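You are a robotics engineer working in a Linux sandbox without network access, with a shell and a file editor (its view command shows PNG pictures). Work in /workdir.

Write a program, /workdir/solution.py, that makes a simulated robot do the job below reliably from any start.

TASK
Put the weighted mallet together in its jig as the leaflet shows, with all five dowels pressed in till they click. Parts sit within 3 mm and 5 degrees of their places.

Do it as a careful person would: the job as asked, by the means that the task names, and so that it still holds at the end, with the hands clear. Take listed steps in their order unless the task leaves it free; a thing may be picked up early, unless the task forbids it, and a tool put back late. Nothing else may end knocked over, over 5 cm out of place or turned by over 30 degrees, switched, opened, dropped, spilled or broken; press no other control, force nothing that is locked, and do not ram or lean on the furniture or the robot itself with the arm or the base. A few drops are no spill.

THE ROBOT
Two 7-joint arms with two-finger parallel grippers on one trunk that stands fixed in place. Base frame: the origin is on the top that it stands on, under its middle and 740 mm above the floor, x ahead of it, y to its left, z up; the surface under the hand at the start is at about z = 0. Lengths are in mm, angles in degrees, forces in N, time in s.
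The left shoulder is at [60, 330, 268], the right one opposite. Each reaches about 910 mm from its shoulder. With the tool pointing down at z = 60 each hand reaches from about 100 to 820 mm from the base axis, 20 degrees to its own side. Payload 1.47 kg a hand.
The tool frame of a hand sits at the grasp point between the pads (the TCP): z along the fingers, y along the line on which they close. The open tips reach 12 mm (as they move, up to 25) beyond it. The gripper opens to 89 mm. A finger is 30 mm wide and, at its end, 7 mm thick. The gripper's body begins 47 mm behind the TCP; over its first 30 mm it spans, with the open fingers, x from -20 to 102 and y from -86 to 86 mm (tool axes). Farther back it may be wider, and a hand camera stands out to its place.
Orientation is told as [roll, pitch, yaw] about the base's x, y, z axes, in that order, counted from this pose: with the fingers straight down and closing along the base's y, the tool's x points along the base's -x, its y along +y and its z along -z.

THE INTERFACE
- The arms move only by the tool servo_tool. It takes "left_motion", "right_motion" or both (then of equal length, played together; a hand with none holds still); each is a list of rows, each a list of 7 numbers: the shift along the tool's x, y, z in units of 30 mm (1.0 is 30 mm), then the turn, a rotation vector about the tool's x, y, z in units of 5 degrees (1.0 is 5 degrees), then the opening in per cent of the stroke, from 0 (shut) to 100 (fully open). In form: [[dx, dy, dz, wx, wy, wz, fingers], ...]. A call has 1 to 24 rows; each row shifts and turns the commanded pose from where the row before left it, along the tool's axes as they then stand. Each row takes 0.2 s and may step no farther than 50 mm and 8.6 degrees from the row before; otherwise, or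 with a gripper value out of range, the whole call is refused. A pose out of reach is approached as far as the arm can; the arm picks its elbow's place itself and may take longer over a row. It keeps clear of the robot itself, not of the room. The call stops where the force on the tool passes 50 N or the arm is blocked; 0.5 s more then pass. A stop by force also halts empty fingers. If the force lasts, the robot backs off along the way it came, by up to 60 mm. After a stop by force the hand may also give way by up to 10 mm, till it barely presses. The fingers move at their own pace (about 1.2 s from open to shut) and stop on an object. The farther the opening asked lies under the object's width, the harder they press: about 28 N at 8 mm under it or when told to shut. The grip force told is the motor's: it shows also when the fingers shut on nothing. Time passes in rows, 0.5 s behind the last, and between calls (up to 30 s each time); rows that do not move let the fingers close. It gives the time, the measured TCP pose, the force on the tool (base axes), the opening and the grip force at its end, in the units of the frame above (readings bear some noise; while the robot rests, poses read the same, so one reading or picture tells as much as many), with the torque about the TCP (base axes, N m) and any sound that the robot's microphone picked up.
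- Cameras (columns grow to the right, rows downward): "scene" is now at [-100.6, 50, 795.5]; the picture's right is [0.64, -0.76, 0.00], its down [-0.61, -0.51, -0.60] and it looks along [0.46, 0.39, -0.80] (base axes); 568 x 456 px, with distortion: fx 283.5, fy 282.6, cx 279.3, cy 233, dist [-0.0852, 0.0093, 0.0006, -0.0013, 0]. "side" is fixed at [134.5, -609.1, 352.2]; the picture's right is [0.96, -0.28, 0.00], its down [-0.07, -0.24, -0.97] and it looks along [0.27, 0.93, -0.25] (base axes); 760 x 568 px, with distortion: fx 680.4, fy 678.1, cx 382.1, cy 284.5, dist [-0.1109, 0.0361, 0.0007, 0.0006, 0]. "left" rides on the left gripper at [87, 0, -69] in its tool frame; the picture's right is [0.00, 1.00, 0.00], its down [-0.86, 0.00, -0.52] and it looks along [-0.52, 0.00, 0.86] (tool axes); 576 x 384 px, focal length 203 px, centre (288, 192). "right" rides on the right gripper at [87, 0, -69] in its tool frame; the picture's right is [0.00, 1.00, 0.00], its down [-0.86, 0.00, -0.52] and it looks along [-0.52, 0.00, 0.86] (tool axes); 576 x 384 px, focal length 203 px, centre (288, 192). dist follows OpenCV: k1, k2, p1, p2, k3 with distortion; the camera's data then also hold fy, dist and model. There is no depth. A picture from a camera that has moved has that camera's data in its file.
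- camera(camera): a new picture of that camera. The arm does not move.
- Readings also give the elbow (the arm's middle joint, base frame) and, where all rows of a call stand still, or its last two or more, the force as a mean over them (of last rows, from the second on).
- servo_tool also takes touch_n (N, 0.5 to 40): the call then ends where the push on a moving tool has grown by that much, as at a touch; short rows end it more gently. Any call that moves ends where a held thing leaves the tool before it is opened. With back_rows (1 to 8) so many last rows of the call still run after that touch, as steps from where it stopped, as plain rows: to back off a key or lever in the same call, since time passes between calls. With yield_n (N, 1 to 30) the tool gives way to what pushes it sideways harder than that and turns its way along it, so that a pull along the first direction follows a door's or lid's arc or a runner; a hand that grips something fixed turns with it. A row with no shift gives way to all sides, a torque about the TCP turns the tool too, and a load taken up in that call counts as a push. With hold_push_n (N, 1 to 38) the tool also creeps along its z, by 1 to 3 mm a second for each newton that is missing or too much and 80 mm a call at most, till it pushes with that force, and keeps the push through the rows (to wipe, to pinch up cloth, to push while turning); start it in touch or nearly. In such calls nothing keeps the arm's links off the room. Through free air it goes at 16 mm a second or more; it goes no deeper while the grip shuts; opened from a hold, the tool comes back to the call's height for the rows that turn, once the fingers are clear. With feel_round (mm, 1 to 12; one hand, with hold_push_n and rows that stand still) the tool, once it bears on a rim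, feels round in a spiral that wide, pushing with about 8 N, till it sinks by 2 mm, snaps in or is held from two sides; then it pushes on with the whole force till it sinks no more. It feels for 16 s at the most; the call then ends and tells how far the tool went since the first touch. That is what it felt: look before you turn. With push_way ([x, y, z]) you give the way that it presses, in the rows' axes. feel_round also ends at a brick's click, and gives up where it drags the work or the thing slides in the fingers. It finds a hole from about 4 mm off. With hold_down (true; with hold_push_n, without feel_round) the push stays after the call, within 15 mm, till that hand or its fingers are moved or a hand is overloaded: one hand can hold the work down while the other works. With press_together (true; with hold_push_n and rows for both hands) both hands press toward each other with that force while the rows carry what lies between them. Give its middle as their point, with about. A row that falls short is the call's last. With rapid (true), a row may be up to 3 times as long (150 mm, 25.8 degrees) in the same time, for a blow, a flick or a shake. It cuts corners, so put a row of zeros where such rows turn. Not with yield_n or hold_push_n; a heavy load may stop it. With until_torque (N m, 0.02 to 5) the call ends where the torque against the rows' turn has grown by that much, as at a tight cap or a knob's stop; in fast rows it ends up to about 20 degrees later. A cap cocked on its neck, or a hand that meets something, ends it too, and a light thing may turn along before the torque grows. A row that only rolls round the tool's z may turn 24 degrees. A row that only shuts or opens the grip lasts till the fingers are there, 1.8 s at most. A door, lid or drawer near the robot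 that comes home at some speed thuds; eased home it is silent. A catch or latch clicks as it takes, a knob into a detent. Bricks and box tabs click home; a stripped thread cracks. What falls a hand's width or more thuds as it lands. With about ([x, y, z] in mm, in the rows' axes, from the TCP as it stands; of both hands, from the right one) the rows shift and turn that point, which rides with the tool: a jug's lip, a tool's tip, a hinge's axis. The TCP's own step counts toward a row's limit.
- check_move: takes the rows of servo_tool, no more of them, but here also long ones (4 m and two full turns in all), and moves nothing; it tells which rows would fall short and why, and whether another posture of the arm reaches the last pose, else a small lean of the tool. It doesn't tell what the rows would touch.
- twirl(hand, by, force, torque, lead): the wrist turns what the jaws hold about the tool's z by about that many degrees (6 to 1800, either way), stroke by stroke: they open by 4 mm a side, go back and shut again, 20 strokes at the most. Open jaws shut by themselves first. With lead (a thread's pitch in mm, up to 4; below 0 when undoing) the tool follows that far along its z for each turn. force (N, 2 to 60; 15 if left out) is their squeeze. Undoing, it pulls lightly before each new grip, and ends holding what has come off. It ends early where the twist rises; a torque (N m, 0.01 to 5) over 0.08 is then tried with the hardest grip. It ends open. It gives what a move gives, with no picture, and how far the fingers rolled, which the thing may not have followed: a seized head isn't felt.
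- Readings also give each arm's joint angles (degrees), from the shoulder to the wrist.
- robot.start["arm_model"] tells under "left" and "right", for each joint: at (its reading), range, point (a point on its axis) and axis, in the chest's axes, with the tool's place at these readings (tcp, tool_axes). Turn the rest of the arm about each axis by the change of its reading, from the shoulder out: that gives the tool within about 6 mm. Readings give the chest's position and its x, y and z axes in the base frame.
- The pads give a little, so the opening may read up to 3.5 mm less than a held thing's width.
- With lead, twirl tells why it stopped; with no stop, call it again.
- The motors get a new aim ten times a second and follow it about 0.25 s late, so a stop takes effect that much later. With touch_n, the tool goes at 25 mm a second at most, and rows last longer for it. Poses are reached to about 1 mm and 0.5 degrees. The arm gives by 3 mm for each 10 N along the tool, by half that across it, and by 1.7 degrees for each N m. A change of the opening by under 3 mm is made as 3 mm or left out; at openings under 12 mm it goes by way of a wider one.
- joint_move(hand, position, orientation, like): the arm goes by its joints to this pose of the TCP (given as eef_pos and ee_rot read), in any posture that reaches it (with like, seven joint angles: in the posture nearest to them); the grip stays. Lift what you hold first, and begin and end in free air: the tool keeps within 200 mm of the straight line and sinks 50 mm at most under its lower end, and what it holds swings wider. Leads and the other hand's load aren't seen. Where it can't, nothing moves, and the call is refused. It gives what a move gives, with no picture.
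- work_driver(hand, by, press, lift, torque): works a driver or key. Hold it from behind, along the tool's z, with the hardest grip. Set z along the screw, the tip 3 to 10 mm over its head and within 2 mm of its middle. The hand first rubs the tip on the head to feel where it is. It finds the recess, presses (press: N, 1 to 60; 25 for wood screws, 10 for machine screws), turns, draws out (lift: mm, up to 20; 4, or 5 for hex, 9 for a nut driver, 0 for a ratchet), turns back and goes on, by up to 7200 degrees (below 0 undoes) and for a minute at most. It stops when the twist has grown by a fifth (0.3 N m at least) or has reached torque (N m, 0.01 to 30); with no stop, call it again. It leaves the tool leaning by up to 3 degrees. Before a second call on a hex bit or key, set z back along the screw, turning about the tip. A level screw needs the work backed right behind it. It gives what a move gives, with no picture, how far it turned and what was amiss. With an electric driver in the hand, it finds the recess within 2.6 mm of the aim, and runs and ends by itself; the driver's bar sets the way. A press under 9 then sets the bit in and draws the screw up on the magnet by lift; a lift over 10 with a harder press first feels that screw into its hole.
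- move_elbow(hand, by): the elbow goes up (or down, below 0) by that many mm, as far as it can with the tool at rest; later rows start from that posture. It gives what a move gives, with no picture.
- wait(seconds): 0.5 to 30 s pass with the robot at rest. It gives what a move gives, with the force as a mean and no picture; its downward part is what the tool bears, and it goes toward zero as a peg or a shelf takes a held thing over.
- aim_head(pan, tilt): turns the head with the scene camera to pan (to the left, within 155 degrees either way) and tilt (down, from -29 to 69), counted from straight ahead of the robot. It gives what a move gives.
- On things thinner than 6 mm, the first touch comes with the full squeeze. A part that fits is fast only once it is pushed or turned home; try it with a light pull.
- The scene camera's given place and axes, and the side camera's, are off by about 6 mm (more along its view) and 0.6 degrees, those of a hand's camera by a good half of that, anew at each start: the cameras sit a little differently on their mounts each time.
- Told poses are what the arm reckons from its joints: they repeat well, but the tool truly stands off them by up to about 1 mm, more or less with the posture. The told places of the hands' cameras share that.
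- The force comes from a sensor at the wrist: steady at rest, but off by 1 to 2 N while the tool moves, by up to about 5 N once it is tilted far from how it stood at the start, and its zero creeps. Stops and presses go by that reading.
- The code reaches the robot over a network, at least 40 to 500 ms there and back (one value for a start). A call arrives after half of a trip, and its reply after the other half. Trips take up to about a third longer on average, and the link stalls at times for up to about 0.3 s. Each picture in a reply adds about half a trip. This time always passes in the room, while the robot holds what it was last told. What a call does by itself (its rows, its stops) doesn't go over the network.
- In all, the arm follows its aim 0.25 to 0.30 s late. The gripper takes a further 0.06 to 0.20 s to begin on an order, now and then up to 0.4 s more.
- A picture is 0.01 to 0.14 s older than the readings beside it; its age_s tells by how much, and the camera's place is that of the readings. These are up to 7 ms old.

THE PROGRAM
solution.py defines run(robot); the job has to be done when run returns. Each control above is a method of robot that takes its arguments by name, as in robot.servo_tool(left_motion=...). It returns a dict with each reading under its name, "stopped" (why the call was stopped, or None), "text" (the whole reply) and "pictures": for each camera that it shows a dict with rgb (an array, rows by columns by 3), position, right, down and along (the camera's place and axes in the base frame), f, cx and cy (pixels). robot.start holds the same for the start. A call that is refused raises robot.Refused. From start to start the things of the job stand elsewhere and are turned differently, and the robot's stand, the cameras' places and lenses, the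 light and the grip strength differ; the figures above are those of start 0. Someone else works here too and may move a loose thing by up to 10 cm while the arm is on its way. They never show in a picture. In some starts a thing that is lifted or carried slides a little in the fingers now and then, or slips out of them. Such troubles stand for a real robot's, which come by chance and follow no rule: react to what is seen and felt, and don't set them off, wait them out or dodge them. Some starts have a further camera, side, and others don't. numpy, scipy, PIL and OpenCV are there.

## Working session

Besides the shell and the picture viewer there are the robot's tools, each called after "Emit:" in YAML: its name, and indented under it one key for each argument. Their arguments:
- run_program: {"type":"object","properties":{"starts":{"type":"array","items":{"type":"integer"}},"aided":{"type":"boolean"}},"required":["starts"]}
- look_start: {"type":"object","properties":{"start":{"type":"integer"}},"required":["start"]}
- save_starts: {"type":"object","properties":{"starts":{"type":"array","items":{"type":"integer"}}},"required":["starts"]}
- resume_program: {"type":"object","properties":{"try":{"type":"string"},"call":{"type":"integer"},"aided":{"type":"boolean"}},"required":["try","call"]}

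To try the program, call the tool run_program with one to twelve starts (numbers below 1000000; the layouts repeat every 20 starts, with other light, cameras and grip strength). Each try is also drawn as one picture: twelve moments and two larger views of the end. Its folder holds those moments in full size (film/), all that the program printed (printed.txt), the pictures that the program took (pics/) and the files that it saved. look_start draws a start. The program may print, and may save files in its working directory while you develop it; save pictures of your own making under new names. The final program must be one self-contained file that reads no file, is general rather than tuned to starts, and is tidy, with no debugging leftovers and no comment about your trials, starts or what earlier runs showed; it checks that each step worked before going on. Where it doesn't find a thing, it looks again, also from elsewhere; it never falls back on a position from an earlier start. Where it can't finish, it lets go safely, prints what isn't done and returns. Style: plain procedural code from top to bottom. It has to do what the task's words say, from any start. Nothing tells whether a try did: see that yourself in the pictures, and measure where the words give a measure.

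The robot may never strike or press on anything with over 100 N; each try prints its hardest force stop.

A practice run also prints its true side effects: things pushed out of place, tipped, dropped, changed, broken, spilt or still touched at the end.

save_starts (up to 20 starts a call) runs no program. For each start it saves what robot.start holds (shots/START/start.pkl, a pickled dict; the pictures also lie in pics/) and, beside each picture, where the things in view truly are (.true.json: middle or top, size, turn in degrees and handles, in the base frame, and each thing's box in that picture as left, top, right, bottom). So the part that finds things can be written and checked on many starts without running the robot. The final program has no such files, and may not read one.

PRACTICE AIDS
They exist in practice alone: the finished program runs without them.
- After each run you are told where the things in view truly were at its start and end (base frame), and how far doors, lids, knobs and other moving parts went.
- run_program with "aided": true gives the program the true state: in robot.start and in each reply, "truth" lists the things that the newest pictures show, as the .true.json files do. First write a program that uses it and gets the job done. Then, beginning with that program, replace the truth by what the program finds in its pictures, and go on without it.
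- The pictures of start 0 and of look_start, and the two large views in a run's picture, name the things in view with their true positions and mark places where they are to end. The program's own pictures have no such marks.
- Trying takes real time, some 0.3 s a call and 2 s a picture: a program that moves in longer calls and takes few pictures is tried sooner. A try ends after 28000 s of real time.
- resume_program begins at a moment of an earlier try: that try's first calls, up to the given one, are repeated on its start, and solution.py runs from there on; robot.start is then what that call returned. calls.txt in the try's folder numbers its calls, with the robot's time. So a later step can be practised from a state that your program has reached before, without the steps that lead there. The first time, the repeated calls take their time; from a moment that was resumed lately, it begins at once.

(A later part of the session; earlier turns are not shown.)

```bash
cd /workdir && sed -n 200,700p solution.py
```

```text
def prepare_models():
    for kind, spec in KINDS.items():
        if 'hue' in spec:
            spec['edges'] = model_edges(kind)
            spec['corners'] = np.vstack(body_corners(kind))
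            spec['middle'] = (spec['corners'].min(0) + spec['corners'].max(0)) / 2
            spec['skin'] = np.vstack([box_skin(box, 10) for box in spec['boxes']])
            if 'radius' in spec:
                ring = [turn(z=a)[:2, 0] * spec['radius'] for a in range(0, 360, 45)]
                spec['skin'] = np.array([(x, y, z) for x, y in ring for z in np.linspace(0, spec['boxes'][0][5], 7)])


def resting_pose(kind, stance):
    """The pose of a thing that is turned by stance and rests with its middle over the origin."""
    pose = stance @ shift(*-KINDS[kind]['middle'])
    return shift(z=-carried(pose, KINDS[kind]['corners'])[:, 2].min()) @ pose


def middle_of(thing):
    return carried(thing['pose'], KINDS[thing['kind']]['middle'])


def foot_of(thing):
    return carried(thing['pose'], KINDS[thing['kind']]['corners'])[:, 2].min()


def all_of(kind):
    return [thing for thing in things if thing['kind'] == kind]


def others_than(*left_out):
    return [thing for thing in things if all(thing is not out for out in left_out) and not thing.get('lost')]


def hollow_boxes(spec):
    """The boxes of a kind, with its pocket left free."""
    if 'pocket' not in spec:
        return spec['boxes']
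    (x0, x1, y0, y1, z0, z1), (x, y, floor) = spec['boxes'][0], spec['pocket']
    return [(x0, -x, y0, y1, z0, z1), (x, x1, y0, y1, z0, z1), (x0, x1, y0, -y, z0, z1), (x0, x1, y, y1, z0, z1),
            (x0, x1, y0, y1, -20, floor)] + spec['boxes'][1:]


def solids_of(chosen):
    """The boxes of these things: frames that map points into them, half sizes, corner radii."""
    frames, halves, radii = [], [], []
    for thing in chosen:
        spec = KINDS[thing['kind']]
        for box in thing.get('boxes') or hollow_boxes(spec):
            low, high = np.array(box[0::2], float), np.array(box[1::2], float)
            frames.append(inverse(thing['pose'] @ shift(*(low + high) / 2)))
            halves.append((high - low) / 2)
            radii.append(thing.get('radius') or spec.get('radius', 0.0))
    return np.reshape(frames, (-1, 4, 4)), np.reshape(halves, (-1, 3)), np.array(radii, float)


def corner_distance(a, b):
    """How far a point is outside a square corner, from how far it is beyond each of its sides."""
    return np.sqrt(np.maximum(a, 0) ** 2 + np.maximum(b, 0) ** 2) + np.minimum(np.maximum(a, b), 0)


def solid_distances(points, solids):
    """For each solid, the distances of the points from it."""
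    frames, halves, radii = solids
    x, y, z = (np.abs(frames[:, :3, :3] @ points.T + frames[:, :3, 3:]) - halves[..., None]).transpose(1, 0, 2)
    sideways = corner_distance(x + radii[:, None], y + radii[:, None]) - radii[:, None]
    return corner_distance(sideways, z)


def solids_near(solids, point, reach):
    near = solid_distances(np.array([point]), solids)[:, 0] < reach
    return tuple(part[near] for part in solids)


def clearances(points, solids):
    """How far each point is from the nearest solid or the table."""
    return np.vstack([solid_distances(points, solids), points[:, 2]]).min(0)


# ---------------------------------------------------------------- The shape and reach of the arms

def fingertip(gap):
    """How far the tips stand beyond the TCP at this opening."""
    return -29.9 + math.sqrt(55 ** 2 - ((gap - 17) / 2) ** 2)


def finger_boxes(gap, grow=0.0):
    """Pads, knuckles and links of both fingers, widened outward by grow."""
    tip, boxes = fingertip(gap), []
    for thickness, start, end in ((7.5, 0, 16), (13, 16, 37), (22, 37, 52), (42, 52, 110)):
        inner, outer = gap / 2, gap / 2 + thickness + grow
        for y0, y1 in ((inner, outer), (-outer, -inner)):
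            boxes.append((-15 - grow, 15 + grow, y0, y1, tip - end, tip - start))
    return boxes


def hand_points(gap, grow=0.0):
    """Points all over the gripper and its camera, in the tool frame."""
    known, key = robot_state['hand points'], (round(gap), grow)
    if key not in known:
        body = [(-24, 24, -56, 56, -80, -47), (-39, 39, -56, 56, -180, -80), (39, 103, -25, 25, -115, -59)]
        fingers = finger_boxes(gap, grow)
        known[key] = np.vstack([box_skin(box, 6) for box in fingers[:4]]
                               + [box_skin(box, 12) for box in fingers[4:6]]
                               + [box_skin(box, 22) for box in fingers[6:] + body])
    return known[key]


def forward(hand, joints):
    """The tool's pose at these joint angles, and a point and the axis of each joint."""
    model = robot_state['model'][hand]
    rotation, offset, points, axes = np.eye(3), np.array([0, 0, SHOULDERS[hand][2]]), [], []
    for point, axis, change in zip(model['point'], model['axis'], np.radians(joints - model['at'])):
        points.append(rotation @ point + offset)
        axes.append(rotation @ axis)
        rotation = rotation @ cv2.Rodrigues(axis * change)[0]
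        offset = points[-1] - rotation @ point
    tool = shift(*(rotation @ model['tcp'] + offset))
    tool[:3, :3] = rotation @ model['tool_axes'].T
    return tool, np.array(points), np.array(axes)


def solve_joints(hand, tool, seed):
    """Joint angles near the seed that give this pose with the seed's third joint, or None."""
    joints, free = np.array(seed, float), [0, 1, 3, 4, 5, 6]
    for _ in range(30):
        now, points, axes = forward(hand, joints)
        error = np.r_[(tool[:3, 3] - now[:3, 3]) / 300, cv2.Rodrigues(tool[:3, :3] @ now[:3, :3].T)[0][:, 0]]
        if np.abs(error).max() < 3e-4:
            joints = (joints + 180) % 360 - 180
            return joints if within_limits(hand, joints) else None
        jacobian = np.vstack([np.cross(axes, now[:3, 3] - points).T / 300, axes.T])[:, free]
        step = jacobian.T @ np.linalg.solve(jacobian @ jacobian.T + 1e-4 * np.eye(6), error)
        joints[free] += np.degrees(step) * min(1, 0.5 / np.abs(step).max())
    return None


def within_limits(hand, joints):
    """Whether the joints are in their ranges, with the upper arm well away from the trunk."""
    low, high = robot_state['model'][hand]['range'].T
    return np.all((joints > low + 2.5) & (joints < high - 2.5)) and abs(joints[0]) < 130 and joints[1] > -74


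def arm_balls(hand, joints):
    """The tool's pose, and the centres and radii of balls that cover the arm from the shoulder on."""
    tool, points, axes = forward(hand, joints)
    shoulder, elbow, wrist = points[1] - 68 * axes[1], points[3] + 75 * axes[3], points[5]
    centres = [points[1], shoulder, *np.linspace(shoulder, points[2], 4)[1:], points[3],
               *np.linspace(elbow, wrist, 5), wrist - 60 * axes[5], points[6], points[6] + 60 * tool[:3, 2]]
    return tool, np.array(centres), np.array([58] * 5 + [55] * 3 + [48] * 4 + [45] * 2)


def arm_bodies(hand, joints):
    """An arm as things for the other arm to keep clear of, with the wide berth that the robot asks for."""
    tool, centres, radii = arm_balls(hand, joints)
    links = [dict(kind='link', pose=shift(*centre), boxes=[(-r - 52, r + 52, -r - 52, r + 52, -r - 25, r + 25)])
             for centre, r in zip(centres, radii)]
    return links + [dict(kind='wall', pose=tool, boxes=[(-40, 103, -88, 88, -180, 25)])]


def arm_clearance(hand, joints, solids):
    """How far the arm is from the solids, and its wrist from its own shoulder."""
    _, centres, radii = arm_balls(hand, joints)
    own = np.linalg.norm(centres[:3, None] - centres[None, -4:], axis=2) - radii[:3, None] - radii[None, -4:]
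    return min((clearances(centres[2:-1], solids) - radii[2:-1]).min(), own.min() + 15)


def side_of(joints):
    """Whether the wrist is upright (0) or turned over to one side (1 or -1). A held thing bars a change of that."""
    return int(np.sign(joints[4])) if abs(joints[4]) > 90 else 0


def keeps_side(joints, wrist):
    return 98 < wrist * joints[4] < 168 if wrist else abs(joints[4]) < 82


def posture_for(hand, tools, solids, wrist):
    """Joint angles for the last of these poses, in a posture that reaches all of them safely; or None."""
    reach = max(np.linalg.norm(carried(tool, (0, 0, -247)) - SHOULDERS[hand]) for tool in tools)
    if reach > 700:
        return None
    side = -1 if hand == 'left' else 1
    bearing = heading_of(carried(tools[0], (0, 0, -247)) - SHOULDERS[hand])
    roll = side * (bearing - heading_of(tools[0][:3, 1]) - 90)
    for swivel in (25, -25, 0, 40, -40, 55, -55, 75, -75) if wrist else (0, 20, -20, 40, -40, 60, -60, 80, -80):
        joints = np.array([side * bearing - swivel, -10, swivel, 135, 0, 50, roll], float)
        if wrist:
            joints += (0, -10, 0, 20, 180, -90, 180)
        for tool in tools:
            joints = solve_joints(hand, tool, joints)
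            if joints is None or not keeps_side(joints, wrist) or arm_clearance(hand, joints, solids) < 25:
                break
        else:
            return joints
    return None


# ---------------------------------------------------------------- Moving

def reading(hand, name):
    return np.array(robot_state['reading'][f'{hand}_{name}'], float)


def joints_of(hand):
    return reading(hand, 'joint angles')


def gap_of(hand):
    return float(reading(hand, 'finger_gap'))


def tool_of(hand):
    tool = shift(*reading(hand, 'eef_pos'))
    tool[:3, :3] = Rotation.from_euler('xyz', reading(hand, 'ee_rot'), degrees=True).as_matrix()
    return tool @ FINGERS_DOWN


def load_of(hand):
    """What this hand holds: the thing, its pose in the tool frame and its width; or None."""
    return robot_state['load'].get(hand)


def call(control, **arguments):
    """Uses a control and keeps its readings; a held thing moves along, and its loss is a Trouble."""
    robot = robot_state['robot']
    try:
        reply = getattr(robot, control)(**arguments)
    except robot.Refused as refusal:
        raise Refusal(f'{control} was refused: {refusal}') from None
    robot_state['reading'] = reply
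    robot_state['clicks'] += any(sound in str(reply.get('heard')) for sound in ('snap', 'click'))
    stopped = reply['stopped'] or ''
    for hand, load in list(robot_state['load'].items()):
        thing = load['thing']
        thing['pose'] = tool_of(hand) @ load['grip']
        if 'left the tool' in stopped or abs(gap_of(hand) - load['width']) > 4:
            del robot_state['load'][hand]
            thing['lost'] = True
            robot_state['aim'][hand] = tool_of(hand)
            raise Trouble(f"the {thing['kind']} slipped out of the fingers")
    return stopped


def glide(hand, target, stride=20.0, **options):
    """Moves the tool along a straight line; says whether it was stopped on the way."""
    start = robot_state['aim'][hand]
    way, rotation = target[:3, 3] - start[:3, 3], turn_between(start, target)
    count = max(1, math.ceil(np.linalg.norm(way) / stride), math.ceil(np.linalg.norm(rotation) / 5))
    rows = [[*(way @ (start @ turn(*rotation * i / count))[:3, :3] / count / 30), *(rotation / count / 5),
             robot_state['opening'][hand]] for i in range(count)]
    robot_state['aim'][hand] = target
    for first in range(0, count, 24):
        stopped = call('servo_tool', **{f'{hand}_motion': np.array(rows[first:first + 24]).tolist()}, **options)
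        if stopped:
            aim = tool_of(hand)
            if "row's line" in stopped:
                share = (aim[:3, 3] - start[:3, 3]) @ way / (way @ way + 1e-9)
                aim = shift(*way * share) @ start @ turn(*rotation * np.clip(share, 0, 1))
            robot_state['aim'][hand] = aim
            return True
    return False


def set_gap(hand, gap):
    robot_state['opening'][hand] = float(np.clip(100 * gap / STROKE, 0, 100))
    glide(hand, robot_state['aim'][hand])


def outline_of(hand):
    """Points on the hand and on what it holds, in the tool frame."""
    points, load = hand_points(gap_of(hand)), load_of(hand)
    return np.vstack([points, carried(load['grip'], KINDS[load['thing']['kind']]['skin'])]) if load else points


def surroundings(hand):
    """The solids of all that is not held, and of the other arm."""
    held = [load['thing'] for load in robot_state['load'].values()]
    return solids_of(others_than(*held) + arm_bodies(OTHER[hand], joints_of(OTHER[hand])))


def parking_for(hand):
    """A pose and a posture that are out of the other arm's way."""
    side = 1 if hand == 'left' else -1
    for x, y in ((320, 420), (340, 330), (330, 260)):
        target = shift(x, side * y, 320) @ turn(z=-35 * side) @ FINGERS_DOWN
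        posture = posture_for(hand, [target], solids_of(others_than()), 0)
        if posture is not None:
            return target, posture
    return tool_of(hand), joints_of(hand)


def obstacles_for(hand, part):
    """The solids of all but this part, and of the other arm once it is parked.

    The robot keeps its hands well off its columns, so these count as wider with each try at the part that has failed.
    """
    wide = KINDS['column']['radius'] + 12 * min(3, len(part.get('failed', [])))
    berths = [dict(column, boxes=[(-wide, wide, -wide, wide, 60, 200)], radius=wide) for column in all_of('column')]
    return solids_of(others_than(part) + berths + arm_bodies(OTHER[hand], parking_for(OTHER[hand])[1]))


def raised(tool, outline, height=CARRY_HEIGHT):
    """This pose, lifted till the lowest point of the outline is at least at that height."""
    return shift(z=max(0.0, height - carried(tool, outline)[:, 2].min())) @ tool


def rise(hand, height=CARRY_HEIGHT):
    aim = robot_state['aim'][hand]
    target = raised(aim, outline_of(hand), height)
    if target[2, 3] > aim[2, 3] + 2 and glide(hand, target):
        raise Trouble('the hand was stopped on its way up')


def room_left(hand, joints, outline, solids, backdrop):
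    """Clearances on the way: of the arm, of the hand with its load, and of either from the wall and the leaflets."""
    tool, centres, radii = arm_balls(hand, joints)
    points = carried(tool, outline)
    free = min(clearances(points, solids_near(solids, tool[:3, 3], 330)).min(), points[:, 2].min() - CLUTTER_HEIGHT)
    wide = min(clearances(points, backdrop).min(), (clearances(centres[4:], backdrop) - radii[4:]).min())
    return np.array([arm_clearance(hand, joints, solids), free, wide])


def route(hand, goal):
    """Joint angles to pass through, so that the arm gets to the goal clear of everything."""
    start, outline, solids = joints_of(hand), outline_of(hand), surroundings(hand)
    backdrop = solids_of(all_of('wall') + all_of('leaflet'))
    ends = [(joints, room_left(hand, joints, outline, solids, backdrop) - 3) for joints in (start, goal)]

    def free(joints):
        near_ends = [room + np.array([0, 0, 0.6]) * np.abs(joints - end)[:6].max() for end, room in ends]
        return (room_left(hand, joints, outline, solids, backdrop) >= np.min([TRAVEL_ROOM, *near_ends], axis=0)).all()

    def clear(a, b):
        shares = np.linspace(0, 1, int(np.abs(b - a).max() / 2.5) + 3)[1:-1]
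        return all(free(a + (b - a) * share) for share in chance.permutation(shares))

    if clear(start, goal):
        return [goal]
    nodes = [start, goal]
    for spread in np.linspace(0.1, 1.5, 400):
        node = start + (goal - start) * chance.uniform(-0.1, 1.1) + chance.normal(0, spread, 7) * (25, 20, 25, 20, 20, 20, 0)
        if load_of(hand) and not keeps_side(node, side_of(start)):
            continue
        if (within_limits(hand, node) and forward(hand, node)[0][2, 2] < -0.4
                and (room_left(hand, node, outline, solids, backdrop) >= np.add(TRAVEL_ROOM, 4)).all()):
            nodes.append(node)
    nodes = np.array(nodes)
    lengths = np.linalg.norm((nodes[:, None] - nodes[None]) * (1, 1.5, 1, 1, 0.6, 0.6, 0.3), axis=2) + 25
    checked = set()
    for _ in range(600):
        before = dijkstra(lengths, indices=1, return_predecessors=True)[1]
        if before[0] < 0:
            break
        path = [0]
        while path[-1] != 1:
            path.append(before[path[-1]])
        for a, b in zip(path, path[1:]):
            if (a, b) not in checked and not clear(nodes[a], nodes[b]):
                lengths[a, b] = lengths[b, a] = np.inf
                break
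            checked.add((a, b))
        else:
            return list(nodes[path[1:]])
    raise Refusal('there is no free way for the arm')


def swing(hand, joints, tool):
    """Moves by the joints, in pieces so short that the robot makes no detours of its own."""
    start = joints_of(hand)
    count = math.ceil(np.abs((joints - start) / (50, 35, 50, 35, 60, 40, 120)).max() + 1e-6)
    for like in np.linspace(start, joints, count + 1)[1:]:
        pose = tool if np.allclose(like, joints) else forward(hand, like)[0]
        angles = Rotation.from_matrix((pose @ FINGERS_DOWN)[:3, :3]).as_euler('xyz', degrees=True)
        stopped = call('joint_move', hand=hand, position=pose[:3, 3].tolist(), orientation=angles.tolist(),
                       like=like.tolist())
        robot_state['aim'][hand] = tool_of(hand) if stopped else pose
        if stopped:
            raise Trouble(f'the arm was stopped on its way: {stopped}')


def travel(hand, target, posture):
    """Takes the tool to a pose in free air."""
    if posture is None:
        raise Refusal('a place is out of reach')
    rise(hand)
    for joints in route(hand, posture)[:-1]:
        swing(hand, joints, forward(hand, joints)[0])
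    swing(hand, posture, target)


def park(hand):
    target, posture = parking_for(hand)
    if np.linalg.norm(tool_of(hand)[:3, 3] - target[:3, 3]) > 5:
        travel(hand, target, posture)


def push_down(hand, lowest, force, at_rest):
    """Pushes straight down until a click, that height of the TCP or that force over the one at rest.

    Under load the arm also gives way sideways, which would tilt and wedge the work, so
    the aim is led against that, step by step.
    """
    line, clicks = tool_of(hand), robot_state['clicks']
    for _ in range(25):
        aim, now, push = robot_state['aim'][hand], tool_of(hand)[:3, 3], reading(hand, 'contact_force') - at_rest
        if now[2] <= lowest or push[2] > force or robot_state['clicks'] > clicks:
            break
        lead = (aim[:3, 3] - now + 0.12 * push)[:2] * (1 + 3 / max(push[2], 6))
        if glide(hand, shift(*line[:2, 3] + np.clip(lead, -9, 9) - aim[:2, 3], -1.5) @ aim):
            break
    glide(hand, shift(z=tool_of(hand)[2, 3] - line[2, 3]) @ line)


# ---------------------------------------------------------------- Seeing

NOMINAL_MOUNT = shift(86.7, 0, -69.5) @ turn(y=-31.14) @ turn(z=90)


def hues_of(rgb):
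    """log(red / green), log(green / blue) and the log of the brightness at each pixel."""
    logs = np.log(cv2.GaussianBlur(rgb, (0, 0), 1.0) + 6)
    return np.dstack([logs[..., 0] - logs[..., 1], logs[..., 1] - logs[..., 2], logs.mean(2)])


def grey_of(hues):
    """The hue that this camera gives the grey table."""
    pixels = hues[:220].reshape(-1, 3)
    pixels = pixels[pixels[:, 2] > np.percentile(pixels[:, 2], 15), :2]
    grey = np.array([0.04, 0.0])
    for reach in (0.2, 0.12, 0.07, 0.05):
        near = np.linalg.norm(pixels - grey, axis=1) < reach
        grey = np.median(pixels[near], axis=0) if near.any() else grey
    return np.r_[grey, 0].astype(np.float32)


def view_from(hand, picture):
    rgb = np.asarray(picture['rgb'], np.float32)
    hues = hues_of(rgb)
    red, green, blue = cv2.split(cv2.GaussianBlur(rgb, (0, 0), 1.0))
    shades = np.dstack([cv2.GaussianBlur(rgb.mean(2), (0, 0), 0.65), 1.3 * (red - green), 1.3 * (green - blue)])
    grey = robot_state['grey'].setdefault(hand, grey_of(hues))
    return dict(hand=hand, tool=tool_of(hand), gap=gap_of(hand), shades=shades, hues=hues - grey,
                focal=picture['f'], centre=np.array([picture['cx'], picture['cy']]) - 0.5)


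def look(hand):
    call('wait', seconds=0.5)
    return view_from(hand, robot_state['robot'].camera(camera=hand)['pictures'][hand])


def camera_of(view):
    return view['tool'] @ robot_state['mount'][view['hand']]


def project(view, points):
    """The pixels of these points, and their depths."""
    local = carried(inverse(camera_of(view)), points)
    depth = np.maximum(local[..., 2], 1.0)
    return local[..., :2] / depth[..., None] * view['focal'] + view['centre'], depth


def sample(image, pixels, interpolation=cv2.INTER_LINEAR):
    pixels = np.clip(pixels, -10, 1000).astype(np.float32)
    return cv2.remap(image, pixels[..., 0], pixels[..., 1], interpolation, borderMode=cv2.BORDER_REPLICATE)


def open_pixels(view):
    """1 where the picture shows neither its own border nor the gripper, else 0."""
    mask = np.zeros(view['shades'].shape[:2], np.float32)
    mask[4:-4, 4:-4] = 1
    for box in finger_boxes(view['gap']) + [(-40, 24, -56, 56, -75, -47)]:
        corners = box_corners(box)
        corners[:, 2] = np.maximum(corners[:, 2], -75)
        pixels = project(view, carried(view['tool'], corners))[0]
        cv2.fillConvexPoly(mask, cv2.convexHull(np.round(pixels).astype(np.int32)), 0)
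    return mask


def in_sight(view, points, blockers):
    """Which of the points are in the picture and hidden neither by the gripper nor by these solids."""
    if not len(points):
        return np.zeros(0, bool)
    frames, halves, _ = blockers
    eye = camera_of(view)[:3, 3]
    starts = (points + 2.5 * unit(eye - points)) @ frames[:, :3, :3].transpose(0, 2, 1) + frames[:, None, :3, 3]
    ways = (frames[:, :3, :3] @ eye + frames[:, :3, 3])[:, None] - starts
    ways = np.where(np.abs(ways) < 1e-9, 1e-9, ways)
    a, b = (halves[:, None] - starts) / ways, (-halves[:, None] - starts) / ways
    hidden = (np.maximum(np.minimum(a, b).max(2), 0) < np.minimum(np.maximum(a, b).min(2), 1)).any(0)
    pixels, depth = project(view, points)
    return ~hidden & (depth > 30) & (sample(open_pixels(view), pixels[None])[0] > 0.99)


def edges_facing(kind, pose, eye):
    """The places and directions of the edges that show from this point: outlines and sharp creases."""
    edges = KINDS[kind]['edges']
    toward = unit(carried(inverse(pose), eye) - edges[:, :3])
    a, b = (toward * edges[:, 6:9]).sum(1), (toward * edges[:, 9:12]).sum(1)
    sharp = (edges[:, 6:9] * edges[:, 9:12]).sum(1) < 0.3
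```

```bash
cd /workdir && sed -n 700,1130p solution.py
```

```text
    sharp = (edges[:, 6:9] * edges[:, 9:12]).sum(1) < 0.3
    more, less = np.maximum(a, b), np.minimum(a, b)
    shown = np.where(sharp, (more > 0.12) & ((less < 0.02) | (less > 0.12)), (more > 1e-3) & (less <= 1e-3))
    return carried(pose, edges[shown, :3]), edges[shown, 3:6] @ pose[:3, :3].T


def trace_edges(thing, view, width, blockers):
    """Looks for the thing's edges up to width pixels from where they should be.

    Gives the points in sight, their normals in the picture, the offsets found and how clear they are.
    """
    points, directions = edges_facing(thing['kind'], thing['pose'], camera_of(view)[:3, 3])
    seen = in_sight(view, points, blockers)
    if not seen.any():
        return np.zeros((0, 3)), np.zeros((0, 2)), np.zeros(0), np.zeros(0)
    points, directions = points[seen], directions[seen]
    pixels = project(view, points)[0]
    along = unit(project(view, points + 0.1 * directions)[0] - pixels)
    normals = along[:, ::-1] * (1, -1)
    steps = np.arange(-width - 1, width + 1.01, 0.5)
    lines = pixels[:, None] + steps[None, :, None] * normals[:, None]
    left, middle, right = (sample(view['shades'], lines + side * along[:, None], cv2.INTER_CUBIC) for side in (-1, 0, 1))
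    mean = (left + middle + right) / 3
    across = np.linalg.norm(mean[:, 2:] - mean[:, :-2], axis=2)
    lengthwise = np.linalg.norm(right - left, axis=2)[:, 2:-2] / 2
    before, at, after, steps = across[:, :-2], across[:, 1:-1], across[:, 2:], steps[2:-2]
    clear = at ** 2 / (at ** 2 + 4 * lengthwise ** 2 + 9) * ((at >= before) & (at > after))
    rows, best = np.arange(len(points)), (clear * at ** 0.3 * np.exp(-0.5 * (steps / width) ** 2)).argmax(1)
    before, at, after = before[rows, best], at[rows, best], after[rows, best]
    offsets = steps[best] + np.clip(0.25 * (before - after) / np.minimum(before - 2 * at + after, -1e-6), -0.3, 0.3)
    return points, normals, offsets, clear[rows, best]


def blockers_of(thing):
    return solids_near(solids_of(others_than(thing)), middle_of(thing), 300)


def fit(entries, views, widths=(6, 4, 2.5, 1.5, 1.5), mount=None, focus=None):
    """Moves things till their edges lie on those in the pictures.

    Each entry is a thing, the axes in which it may move, and how far it is likely to be off along and
    about them. With mount (six such figures) the camera's place on the hand is fitted too.
    With a focus, the edges near that point count most.
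    """
    slack = np.concatenate([entry[2] for entry in entries] + [mount or (0,) * 6]) * np.tile(
        np.r_[1, 1, 1, np.radians([1, 1, 1])], len(entries) + 1)
    moved = np.zeros(len(slack))
    blockers = [blockers_of(entry[0]) for entry in entries]
    for width in widths:
        rows, offsets, weights = [], [], []
        for (number, (thing, axes, _)), view in itertools.product(enumerate(entries), views):
            points, normals, found, clear = trace_edges(thing, view, width, blockers[number])
            camera = camera_of(view)
            local = carried(inverse(camera), points)
            slope = np.c_[normals, -(normals * local[:, :2]).sum(1) / local[:, 2]] * view['focal'] / local[:, 2:]
            in_world = slope @ camera[:3, :3].T
            block = np.zeros((len(points), len(slack)))
            block[:, 6 * number:6 * number + 6] = np.c_[in_world @ axes, np.cross(points - middle_of(thing), in_world) @ axes]
            block[:, -6:] = -np.c_[slope, np.cross(local, slope)]
            rows.append(block * slack)
            offsets.append(found)
            near = 1 / (1 + ((points - focus) ** 2).sum(1) / 60 ** 2) if focus is not None else 1
            weights.append(near * clear ** 2)
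        rows, offsets, weights = np.vstack(rows), np.concatenate(offsets), np.concatenate(weights)
        step = np.zeros(len(slack))
        for scale in (1.0, 0.5, 0.3, 0.3):
            robust = 2 * weights / (1 + ((offsets - rows @ step) / (scale * width)) ** 2)
            step = np.linalg.solve(rows.T @ (rows * robust[:, None]) + np.eye(len(slack)), rows.T @ (robust * offsets) - moved)
        moved += step
        step = (step * slack).reshape(-1, 6)
        for (thing, axes, _), change in zip(entries, step):
            middle = middle_of(thing)
            thing['pose'] = (shift(*middle + axes @ change[:3]) @ turn(*np.degrees(axes @ change[3:]))
                             @ shift(*-middle) @ thing['pose'])
        if mount:
            hand = views[0]['hand']
            robot_state['mount'][hand] = robot_state['mount'][hand] @ shift(*step[-1, :3]) @ turn(*np.degrees(step[-1, 3:]))


def flat(thing, reach, spin):
    """An entry for fit: the thing slides and turns on what it lies on."""
    still = is_round(thing) and abs(thing['pose'][2, 2]) > 0.9
    return thing, np.eye(3), (reach, reach, 0, 0, 0, 0 if still else spin)


def likeness(kind, hues):
    u, v, spread_u, spread_v = KINDS[kind]['hue']
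    return np.exp(-0.5 * (((hues[..., 0] - u) / spread_u) ** 2 + ((hues[..., 1] - v) / spread_v) ** 2))


def with_known_edges(views):
    """The views, each with a mask of the edges that the known things account for."""
    marked = []
    for view in views:
        mask = np.zeros(view['shades'].shape[:2], np.uint8)
        for thing in others_than():
            if 'edges' in KINDS[thing['kind']]:
                points, directions = edges_facing(thing['kind'], thing['pose'], camera_of(view)[:3, 3])
                seen = in_sight(view, points, blockers_of(thing))
                ends = project(view, np.stack([points - 2.5 * directions, points + 2.5 * directions], 1)[seen])[0]
                cv2.polylines(mask, list(np.round(ends).astype(np.int32)), False, 1, 4)
        marked.append(dict(view, known=mask.astype(np.float32)))
    return marked


def support(thing, views):
    """How well the pictures bear the thing out, by its edges and by its colour: each from 0 to 1."""
    blockers, middle = blockers_of(thing), middle_of(thing)
    edges, colours = np.array([0.0, 1e-9]), np.array([0.0, 1e-9])
    for view in views:
        weight = (200 / np.linalg.norm(camera_of(view)[:3, 3] - middle)) ** 3
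        points, _, offsets, clear = trace_edges(thing, view, 2, blockers)
        if len(points):
            new = 1 - sample(view['known'], project(view, points)[0][None])[0] if 'known' in view else np.ones(len(points))
            edges += weight * np.array([(new * clear * np.exp(-0.5 * (offsets / 0.9) ** 2)).sum(), (0.4 + 0.6 * new).sum() + 3])
            inner = np.vstack([points + unit(middle - points) * depth for depth in (3, 6)])
            hues = sample(view['hues'], project(view, inner)[0][None])[0]
            well_lit = np.interp(hues[:, 2], (2.4, 3.3, 5.1, 5.4), (0.04, 1, 1, 0.04))
            colours += weight * np.array([well_lit @ likeness(thing['kind'], hues), well_lit.sum()])
    return edges[0] / edges[1], colours[0] / colours[1]


def plan_view(views, plane, reach, pitch):
    """For each view: its shades and hues on a square of this plane, how much each cell counts and which are new."""
    ticks = np.arange(-reach, reach + pitch, pitch)
    grid = np.dstack([*np.meshgrid(ticks, ticks, indexing='ij'), np.zeros((len(ticks),) * 2)])
    points = carried(plane, grid)
    for view in views:
        pixels, depth = project(view, points)
        toward = camera_of(view)[:3, 3] - points
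        distance = np.linalg.norm(toward, axis=2)
        weight = (sample(open_pixels(view), pixels) > 0.99) * (depth > 30) * (
            200 * np.maximum(toward @ plane[:3, 2], 0) / distance ** 2) ** 2
        weight = cv2.erode(weight.astype(np.float32), np.ones((5, 5), np.uint8))
        new = 1 - sample(view['known'], pixels) if 'known' in view else 1
        yield sample(view['shades'], pixels), sample(view['hues'], pixels), weight, new


def best_matches(field, pattern, spins, pitch, gain, count):
    """Slides and turns a pattern (x, y, value) over a field; gives scores with poses in the field's plane."""
    size = len(field)
    padded = fft.next_fast_len(size + int(np.abs(pattern[0]).max() * 1.1 / pitch))
    spectrum = fft.fft2(field.astype(np.complex64), (padded, padded))
    best, best_spin = np.full(field.shape, -1.0, np.float32), np.zeros(field.shape)
    for spin in spins:
        cells = np.round(pattern[0] @ turn(z=spin)[:2, :2].T / pitch).astype(int)
        kernel = np.zeros((padded, padded), np.complex64)
        twist = np.exp(2j * math.radians(spin)) if np.iscomplexobj(pattern[1]) else 1
        np.add.at(kernel, (cells[:, 0], cells[:, 1]), pattern[1] * twist / len(cells))
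        score = fft.ifft2(spectrum * np.conj(fft.fft2(kernel)))[:size, :size].real * gain
        best_spin[score > best] = spin
        best = np.maximum(best, score)
    peaks = np.argwhere(best == ndimage.maximum_filter(best, int(12 / pitch) * 2 + 1))
    peaks = peaks[np.argsort(-best[peaks[:, 0], peaks[:, 1]])[:count]]
    return [(best[i, j], shift((i - size // 2) * pitch, (j - size // 2) * pitch) @ turn(z=best_spin[i, j])) for i, j in peaks]


def search(kind, views, ground, stance, reach, count=4):
    """Scores and poses at which a thing of this kind, turned by stance, may rest on the ground plane."""
    spec = KINDS[kind]
    resting = resting_pose(kind, stance)
    points, directions = edges_facing(kind, resting, (0, 0, 1e6))
    height, size = np.median(points[:, 2]), np.linalg.norm(points[:, :2], axis=1).max()
    pitch = 1.5 if size < 50 else 2.0
    reach = pitch * math.ceil((reach + size) / pitch)
    edges, colour, total = 0, 0, 1e-6
    for shades, hues, weight, new in plan_view(views, ground @ shift(z=height), reach, pitch):
        slopes = (cv2.Sobel(shades, cv2.CV_32F, 0, 1) + 1j * cv2.Sobel(shades, cv2.CV_32F, 1, 0)) / 8
        edges = edges + weight * new * (slopes ** 2).sum(2) / ((np.abs(slopes) ** 2).sum(2) + 25)
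        colour, total = colour + weight * likeness(kind, hues), total + weight
    gain = np.sqrt(cv2.GaussianBlur(colour / total, (0, 0), min(size, 35) / 2 / pitch))
    normals = (directions[:, 1] - 1j * directions[:, 0]) ** 2
    turns = spec.get('turns', (0, 1 if 'radius' in spec and tilt_of(stance) < 1 else 180))
    spins = np.arange(*turns, min(8, 200 / size))
    matches = best_matches(edges / total, (points[:, :2], normals), spins, pitch, gain, count)
    flips = (0, 180) if kind == 'handle' else (0, 45, 90, 135) if kind == 'weight' and len(spins) > 1 else (0,)
    return [(score, ground @ pose @ turn(z=flip) @ resting) for score, pose in matches for flip in flips if score > 0.12]


# ---------------------------------------------------------------- Finding things

def overlap(thing):
    """How deep the thing would stick in the table or in what else is known to be there; below 0 if it floats."""
    points = carried(thing['pose'], KINDS[thing['kind']]['skin'])
    points = np.vstack([points, (points + middle_of(thing)) / 2, middle_of(thing)])
    return -clearances(points, blockers_of(thing)).min()


def plausibility(thing):
    """Nothing for a thing that would stick in another, and less than 1 for one that rests on nothing known."""
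    depth = overlap(thing)
    return 0.0 if depth > (3.5 if is_round(thing) else 6) else 0.7 if depth < -3.5 else 1.0


def score_of(thing, views):
    edges, colour = support(thing, views)
    return edges * min(KINDS[thing['kind']].get('vivid', 1.0), colour / 0.5)


def best_of(finds):
    return max([(0.0, None)] + finds, key=lambda find: find[0])


def lying_level(kind, guesses, views):
    """Scores and measured poses of a thing that rests on something level, from guesses at them."""
    finds = []
    for _, pose in guesses:
        thing = dict(kind=kind, pose=pose)
        if -4 < overlap(thing) < 9:
            fit([flat(thing, 5, 5)], views)
            finds.append((score_of(thing, views) * plausibility(thing), thing['pose']))
    return finds


def finds_on(kind, views, ground, reach):
    """Scores and poses at which a thing of this kind stands on the ground plane."""
    return lying_level(kind, search(kind, views, ground, shift(), reach), views)


def straight_edges(views, plane, reach, length, spin, count):
    """Scores and poses of straight lines along the plane's y, beyond which it gets brighter along x."""
    steps, total = 0, 1e-6
    for _, hues, weight, _ in plan_view(views, plane, reach, 3.0):
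        slope = cv2.Sobel(cv2.GaussianBlur(hues[..., 2], (0, 0), 1.0), cv2.CV_32F, 0, 1) / 8
        steps, total = steps + weight * np.tanh(slope / 0.03), total + weight
    along = np.arange(-length / 2 - 45, length / 2 + 46, 3.0)
    pattern = np.c_[0 * along, along], np.where(np.abs(along) <= length / 2, 1.0, -0.5)
    matches = best_matches(steps / total, pattern, np.arange(-spin, spin + 0.1, 1.0), 3.0, 1.0, count)
    return [(score, plane @ pose) for score, pose in matches if score > 0.35]


def jig_pose():
    return all_of('jig')[0]['pose']


def align(fixtures, views, reach):
    """Fits the place on its hand of the camera that took these views, and within reach that of the fixtures."""
    entries = [flat(thing, reach, reach / 3) for thing in fixtures]
    for widths in ((12, 9, 6, 4), (4, 2.5, 1.5, 1.5)) if views else ():
        fit(entries, views, widths, mount=(3, 3, 5, 0.4, 0.4, 0.4))


def find_fixture(kind, views):
    """Finds the jig or the rack anew, allowing for cameras that sit a little off; gives how sure the find is."""
    earlier, mounts, finds = all_of(kind), robot_state['mount'], []
    things[:] = others_than(*earlier)
    for _, pose in finds_on(kind, views, shift(400, 150), 400):
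        thing, robot_state['mount'] = dict(kind=kind, pose=pose), dict(mounts)
        for hand, reach in (('left', 5), ('right', 0)):
            align([thing], [view for view in views if view['hand'] == hand], reach)
        finds.append((score_of(thing, views), thing['pose']))
    robot_state['mount'] = mounts
    score, pose = best_of(finds)
    things.extend([dict(kind=kind, pose=pose, fixed=True)] if score else earlier)
    return score


def find_room(views):
    """Finds the wall on the jig's left and the leaflets that lean behind it."""
    things[:] = others_than(*all_of('wall'), *all_of('leaflet'))
    for _, pose in straight_edges(views, jig_pose() @ shift(0, 450) @ turn(z=-90), 249, 400, 2, 1):
        things.append(dict(kind='wall', pose=shift(y=pose[1, 3])))
    for _, pose in straight_edges(views, jig_pose() @ shift(100, -250), 600, 420, 9, 20):
        apart = all(np.linalg.norm(pose[:3, 3] - other['pose'][:3, 3]) > 430 for other in all_of('leaflet'))
        if apart and 60 < carried(inverse(jig_pose()), pose[:3, 3])[0] < 200:
            things.append(dict(kind='leaflet', pose=pose @ turn(y=LEAFLET_LEAN)))


def look_at(hand, point, distance, heading):
    """Takes the open hand to where its camera sees this point, and looks. Gives a list of one view, or of none."""
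    solids, outline = surroundings(hand), hand_points(STROKE)
    bearing = heading_of(np.subtract(point[:2], SHOULDERS[hand][:2]))
    options, refusals = itertools.product((0, -15, 15, -30, 30, -45), (0, 30, -30, 60, -60), (0, 50, 100)), 0
    for lean, swing, farther in sorted(options, key=lambda option: np.abs(option) @ (2, 1, 0.7)):
        tool = (shift(*point) @ turn(z=bearing) @ turn(y=lean) @ shift(z=distance + farther)
                @ pointing_down(heading + swing - bearing))
        points = carried(tool, outline)
        if refusals < 3 and points[:, 2].min() > CARRY_HEIGHT and clearances(points, solids).min() > 25:
            posture = posture_for(hand, [tool], solids, 0)
            if posture is not None:
                try:
                    travel(hand, tool, posture)
                    return [look(hand)]
                except Refusal:
                    refusals += 1
    return []


def looks_round(hand, point, distance, headings=(70, 0, -70)):
    return [view for heading in headings for view in look_at(hand, point, distance, heading)]


def overview(twist=0.0, more=()):
    """Views of the table all round the jig."""
    places = [(-260, -240, 70), (-90, -260, 90), (70, -250, 100), (0, 230, 0), (-250, 200, 0), *more]
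    return [view for x, y, heading in places
            for view in look_at('left', carried(jig_pose(), (x, y, 0)), 230, heading + twist)]


def fixture_views(hand, twist=0):
    """Views of the jig and the rack from three sides."""
    views = looks_round(hand, carried(jig_pose(), (-70, -60, 0)), 170, np.add((90, 0, -90), twist))
    if not views:
        raise Trouble('the jig cannot be looked at')
    return views


def calibrate(hand, views, reach):
    """Measures where the camera sits on the hand, by these views of the fixtures."""
    align(all_of('jig') + all_of('rack'), views, reach)
    robot_state['calibrated'].add(hand)


def register(view, focus):
    """Corrects the view's tool pose by what it shows of the fixed things round this point.

    The work has some play in its jig, so where it is near it has the last word.
    """
    hand = view['hand']
    mount, fixed = robot_state['mount'][hand], [thing for thing in others_than() if thing.get('fixed')]
    work = [thing for thing in fixed if thing['kind'] not in FIXTURES and np.linalg.norm(middle_of(thing) - focus) < 110]
    for marks, reach, spin in ((fixed, 0.6, 0.1), (work, 1.0, 0.05)):
        if marks:
            fit([flat(thing, 0, 0) for thing in marks], [view], (3, 2, 1.5), (reach,) * 3 + (spin,) * 3, focus)
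    view['tool'] = camera_of(view) @ inverse(mount)
    robot_state['mount'][hand] = mount
    return view


def survey_from_afar():
    """Finds the jig and the room roughly, with the hands high up; gives the views."""
    views = [view_from(hand, robot_state['robot'].start['pictures'][hand]) for hand in SHOULDERS]
    for way in ((0, 0, 0), (-60, -40, 70), (-40, -60, 30), (0, 120, 0)):
        if any(way):
            glide('left', shift(*way) @ robot_state['aim']['left'])
            views.append(look('left'))
        if find_fixture('jig', views) > PLAIN:
            break
    if not all_of('jig'):
        raise Trouble('the jig was not found')
    find_room(views)
    return views


def survey_fixtures():
    """Finds the jig again from close by, and the rack of dowels; gives the views."""
    for twist, least in ((0, PLAIN), (-25, PLAIN), (25, CERTAIN)):
        views = fixture_views('left', twist)
        if find_fixture('jig', views) > least:
            align(all_of('jig'), views, 5)
            if find_fixture('rack', views) > least:
                calibrate('left', views, 5)
                return views
    raise Trouble('the jig and the rack were not found')


def survey():
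    """Finds the fixtures, the room and the loose parts."""
    far_views = survey_from_afar()
    park('right')
    views = survey_fixtures()
    things.extend(dict(kind='dowel', pose=all_of('rack')[0]['pose'] @ shift(x, y, 4)) for x, y in RACK_HOLES)
    views += overview()
    find_room(views + far_views[1:2])
    middle = jig_pose() @ shift(-90, -30)
    for kind in LOOSE_PARTS:
        score, pose = best_of(finds_on(kind, with_known_edges(views), middle, 430))
        things.append(dict(kind=kind, pose=pose if score > SURE else middle, lost=score <= SURE, unseen=score <= SURE))
        if score > SURE:
            robot_state['spots'].append(middle_of(things[-1]) * (1, 1, 0))
    robot_state['first views'] = with_known_edges(views)


def confirm(part, view):
    """Measures a part where it is thought to be, or finds it on the table close by; says whether it was seen."""
    x, y, _ = middle_of(part)
    part['lost'] = True
    views = with_known_edges([view])
    finds = finds_on(part['kind'], views, shift(x, y), 130) if tilt_of(part['pose']) < 45 else []
    for widths in ((6, 4, 2.5, 1.5, 1.5), (2.5, 1.5, 1.5)):
        again = dict(kind=part['kind'], pose=part['pose'])
        fit([flat(again, 3, 3)], views, widths)
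        finds.append((max(score_of(again, views), 0.7 * support(again, views)[0]) + 0.04, again['pose']))
    score, pose = best_of(finds)
    if score > SURE:
        part.update(pose=pose, lost=False, plain=score > PLAIN)
    return not part['lost']


def stances_of(kind):
    """The ways in which a part may lie on something level."""
    if 'radius' in KINDS[kind]:
        return [shift(), turn(y=90)]
    return [shift()] + {'block': [turn(x=90), turn(y=90)], 'handle': [turn(x=90)]}.get(kind, [turn(y=90)])


def dropped(kind, pose):
    """This pose, at the lowest height at which the part sticks in nothing."""
    thing = dict(kind=kind, pose=pose)
    thing['pose'] = shift(z=-foot_of(thing)) @ pose
    while overlap(thing) > 1 and foot_of(thing) < 80:
        thing['pose'] = shift(z=2) @ thing['pose']
    return thing['pose']


def leaning(kind, pose, views):
    """The score and pose of a part near this level pose that may lean in any way."""
    thing, finds = dict(kind=kind, pose=pose), []
    middle = middle_of(thing)
    views = sorted(views, key=lambda view: np.linalg.norm(camera_of(view)[:3, 3] - middle))[:4]
    frame = shift(*middle) @ turn(z=heading_of(min(pose[:3, :3].T, key=lambda axis: abs(axis[2]))))
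    leans = [(0, 0)] + [lean for angle in (14, -14, 30, -30) for lean in ((0, angle), (angle, 0))]
    for start in [pose] + [dropped(kind, frame @ turn(*lean) @ inverse(frame) @ pose) for lean in leans]:
        thing['pose'] = start
        axes, spin = (start[:3, :3], 0) if is_round(thing) else (np.eye(3), 10)
        for widths in ((10, 7, 5, 3), (3, 2, 1.5)):
            fit([(thing, axes, (6, 6, 6, 10, 10, spin))], views, widths)
        finds.append((score_of(thing, views) * plausibility(thing) - 0.06, thing['pose']))
    return max(finds, key=lambda find: find[0])


def seated(kind, site, views):
    """The score and pose of a part as it may sit in its place, all the way down or not."""
    finds = []
    for height in np.arange(0, site['entry'] + 4, 4):
        thing = dict(kind=kind, pose=pose_at(site, height))
        fit([(thing, np.eye(3), (0.6, 0.6, 1.5, 0.4, 0.4, 0 if is_round(thing) else 0.6))], views, (3, 2, 1.5, 1.5))
        finds.append((score_of(thing, views) - 0.03 * (height > 0), thing['pose']))
    return max(finds, key=lambda find: find[0])
```

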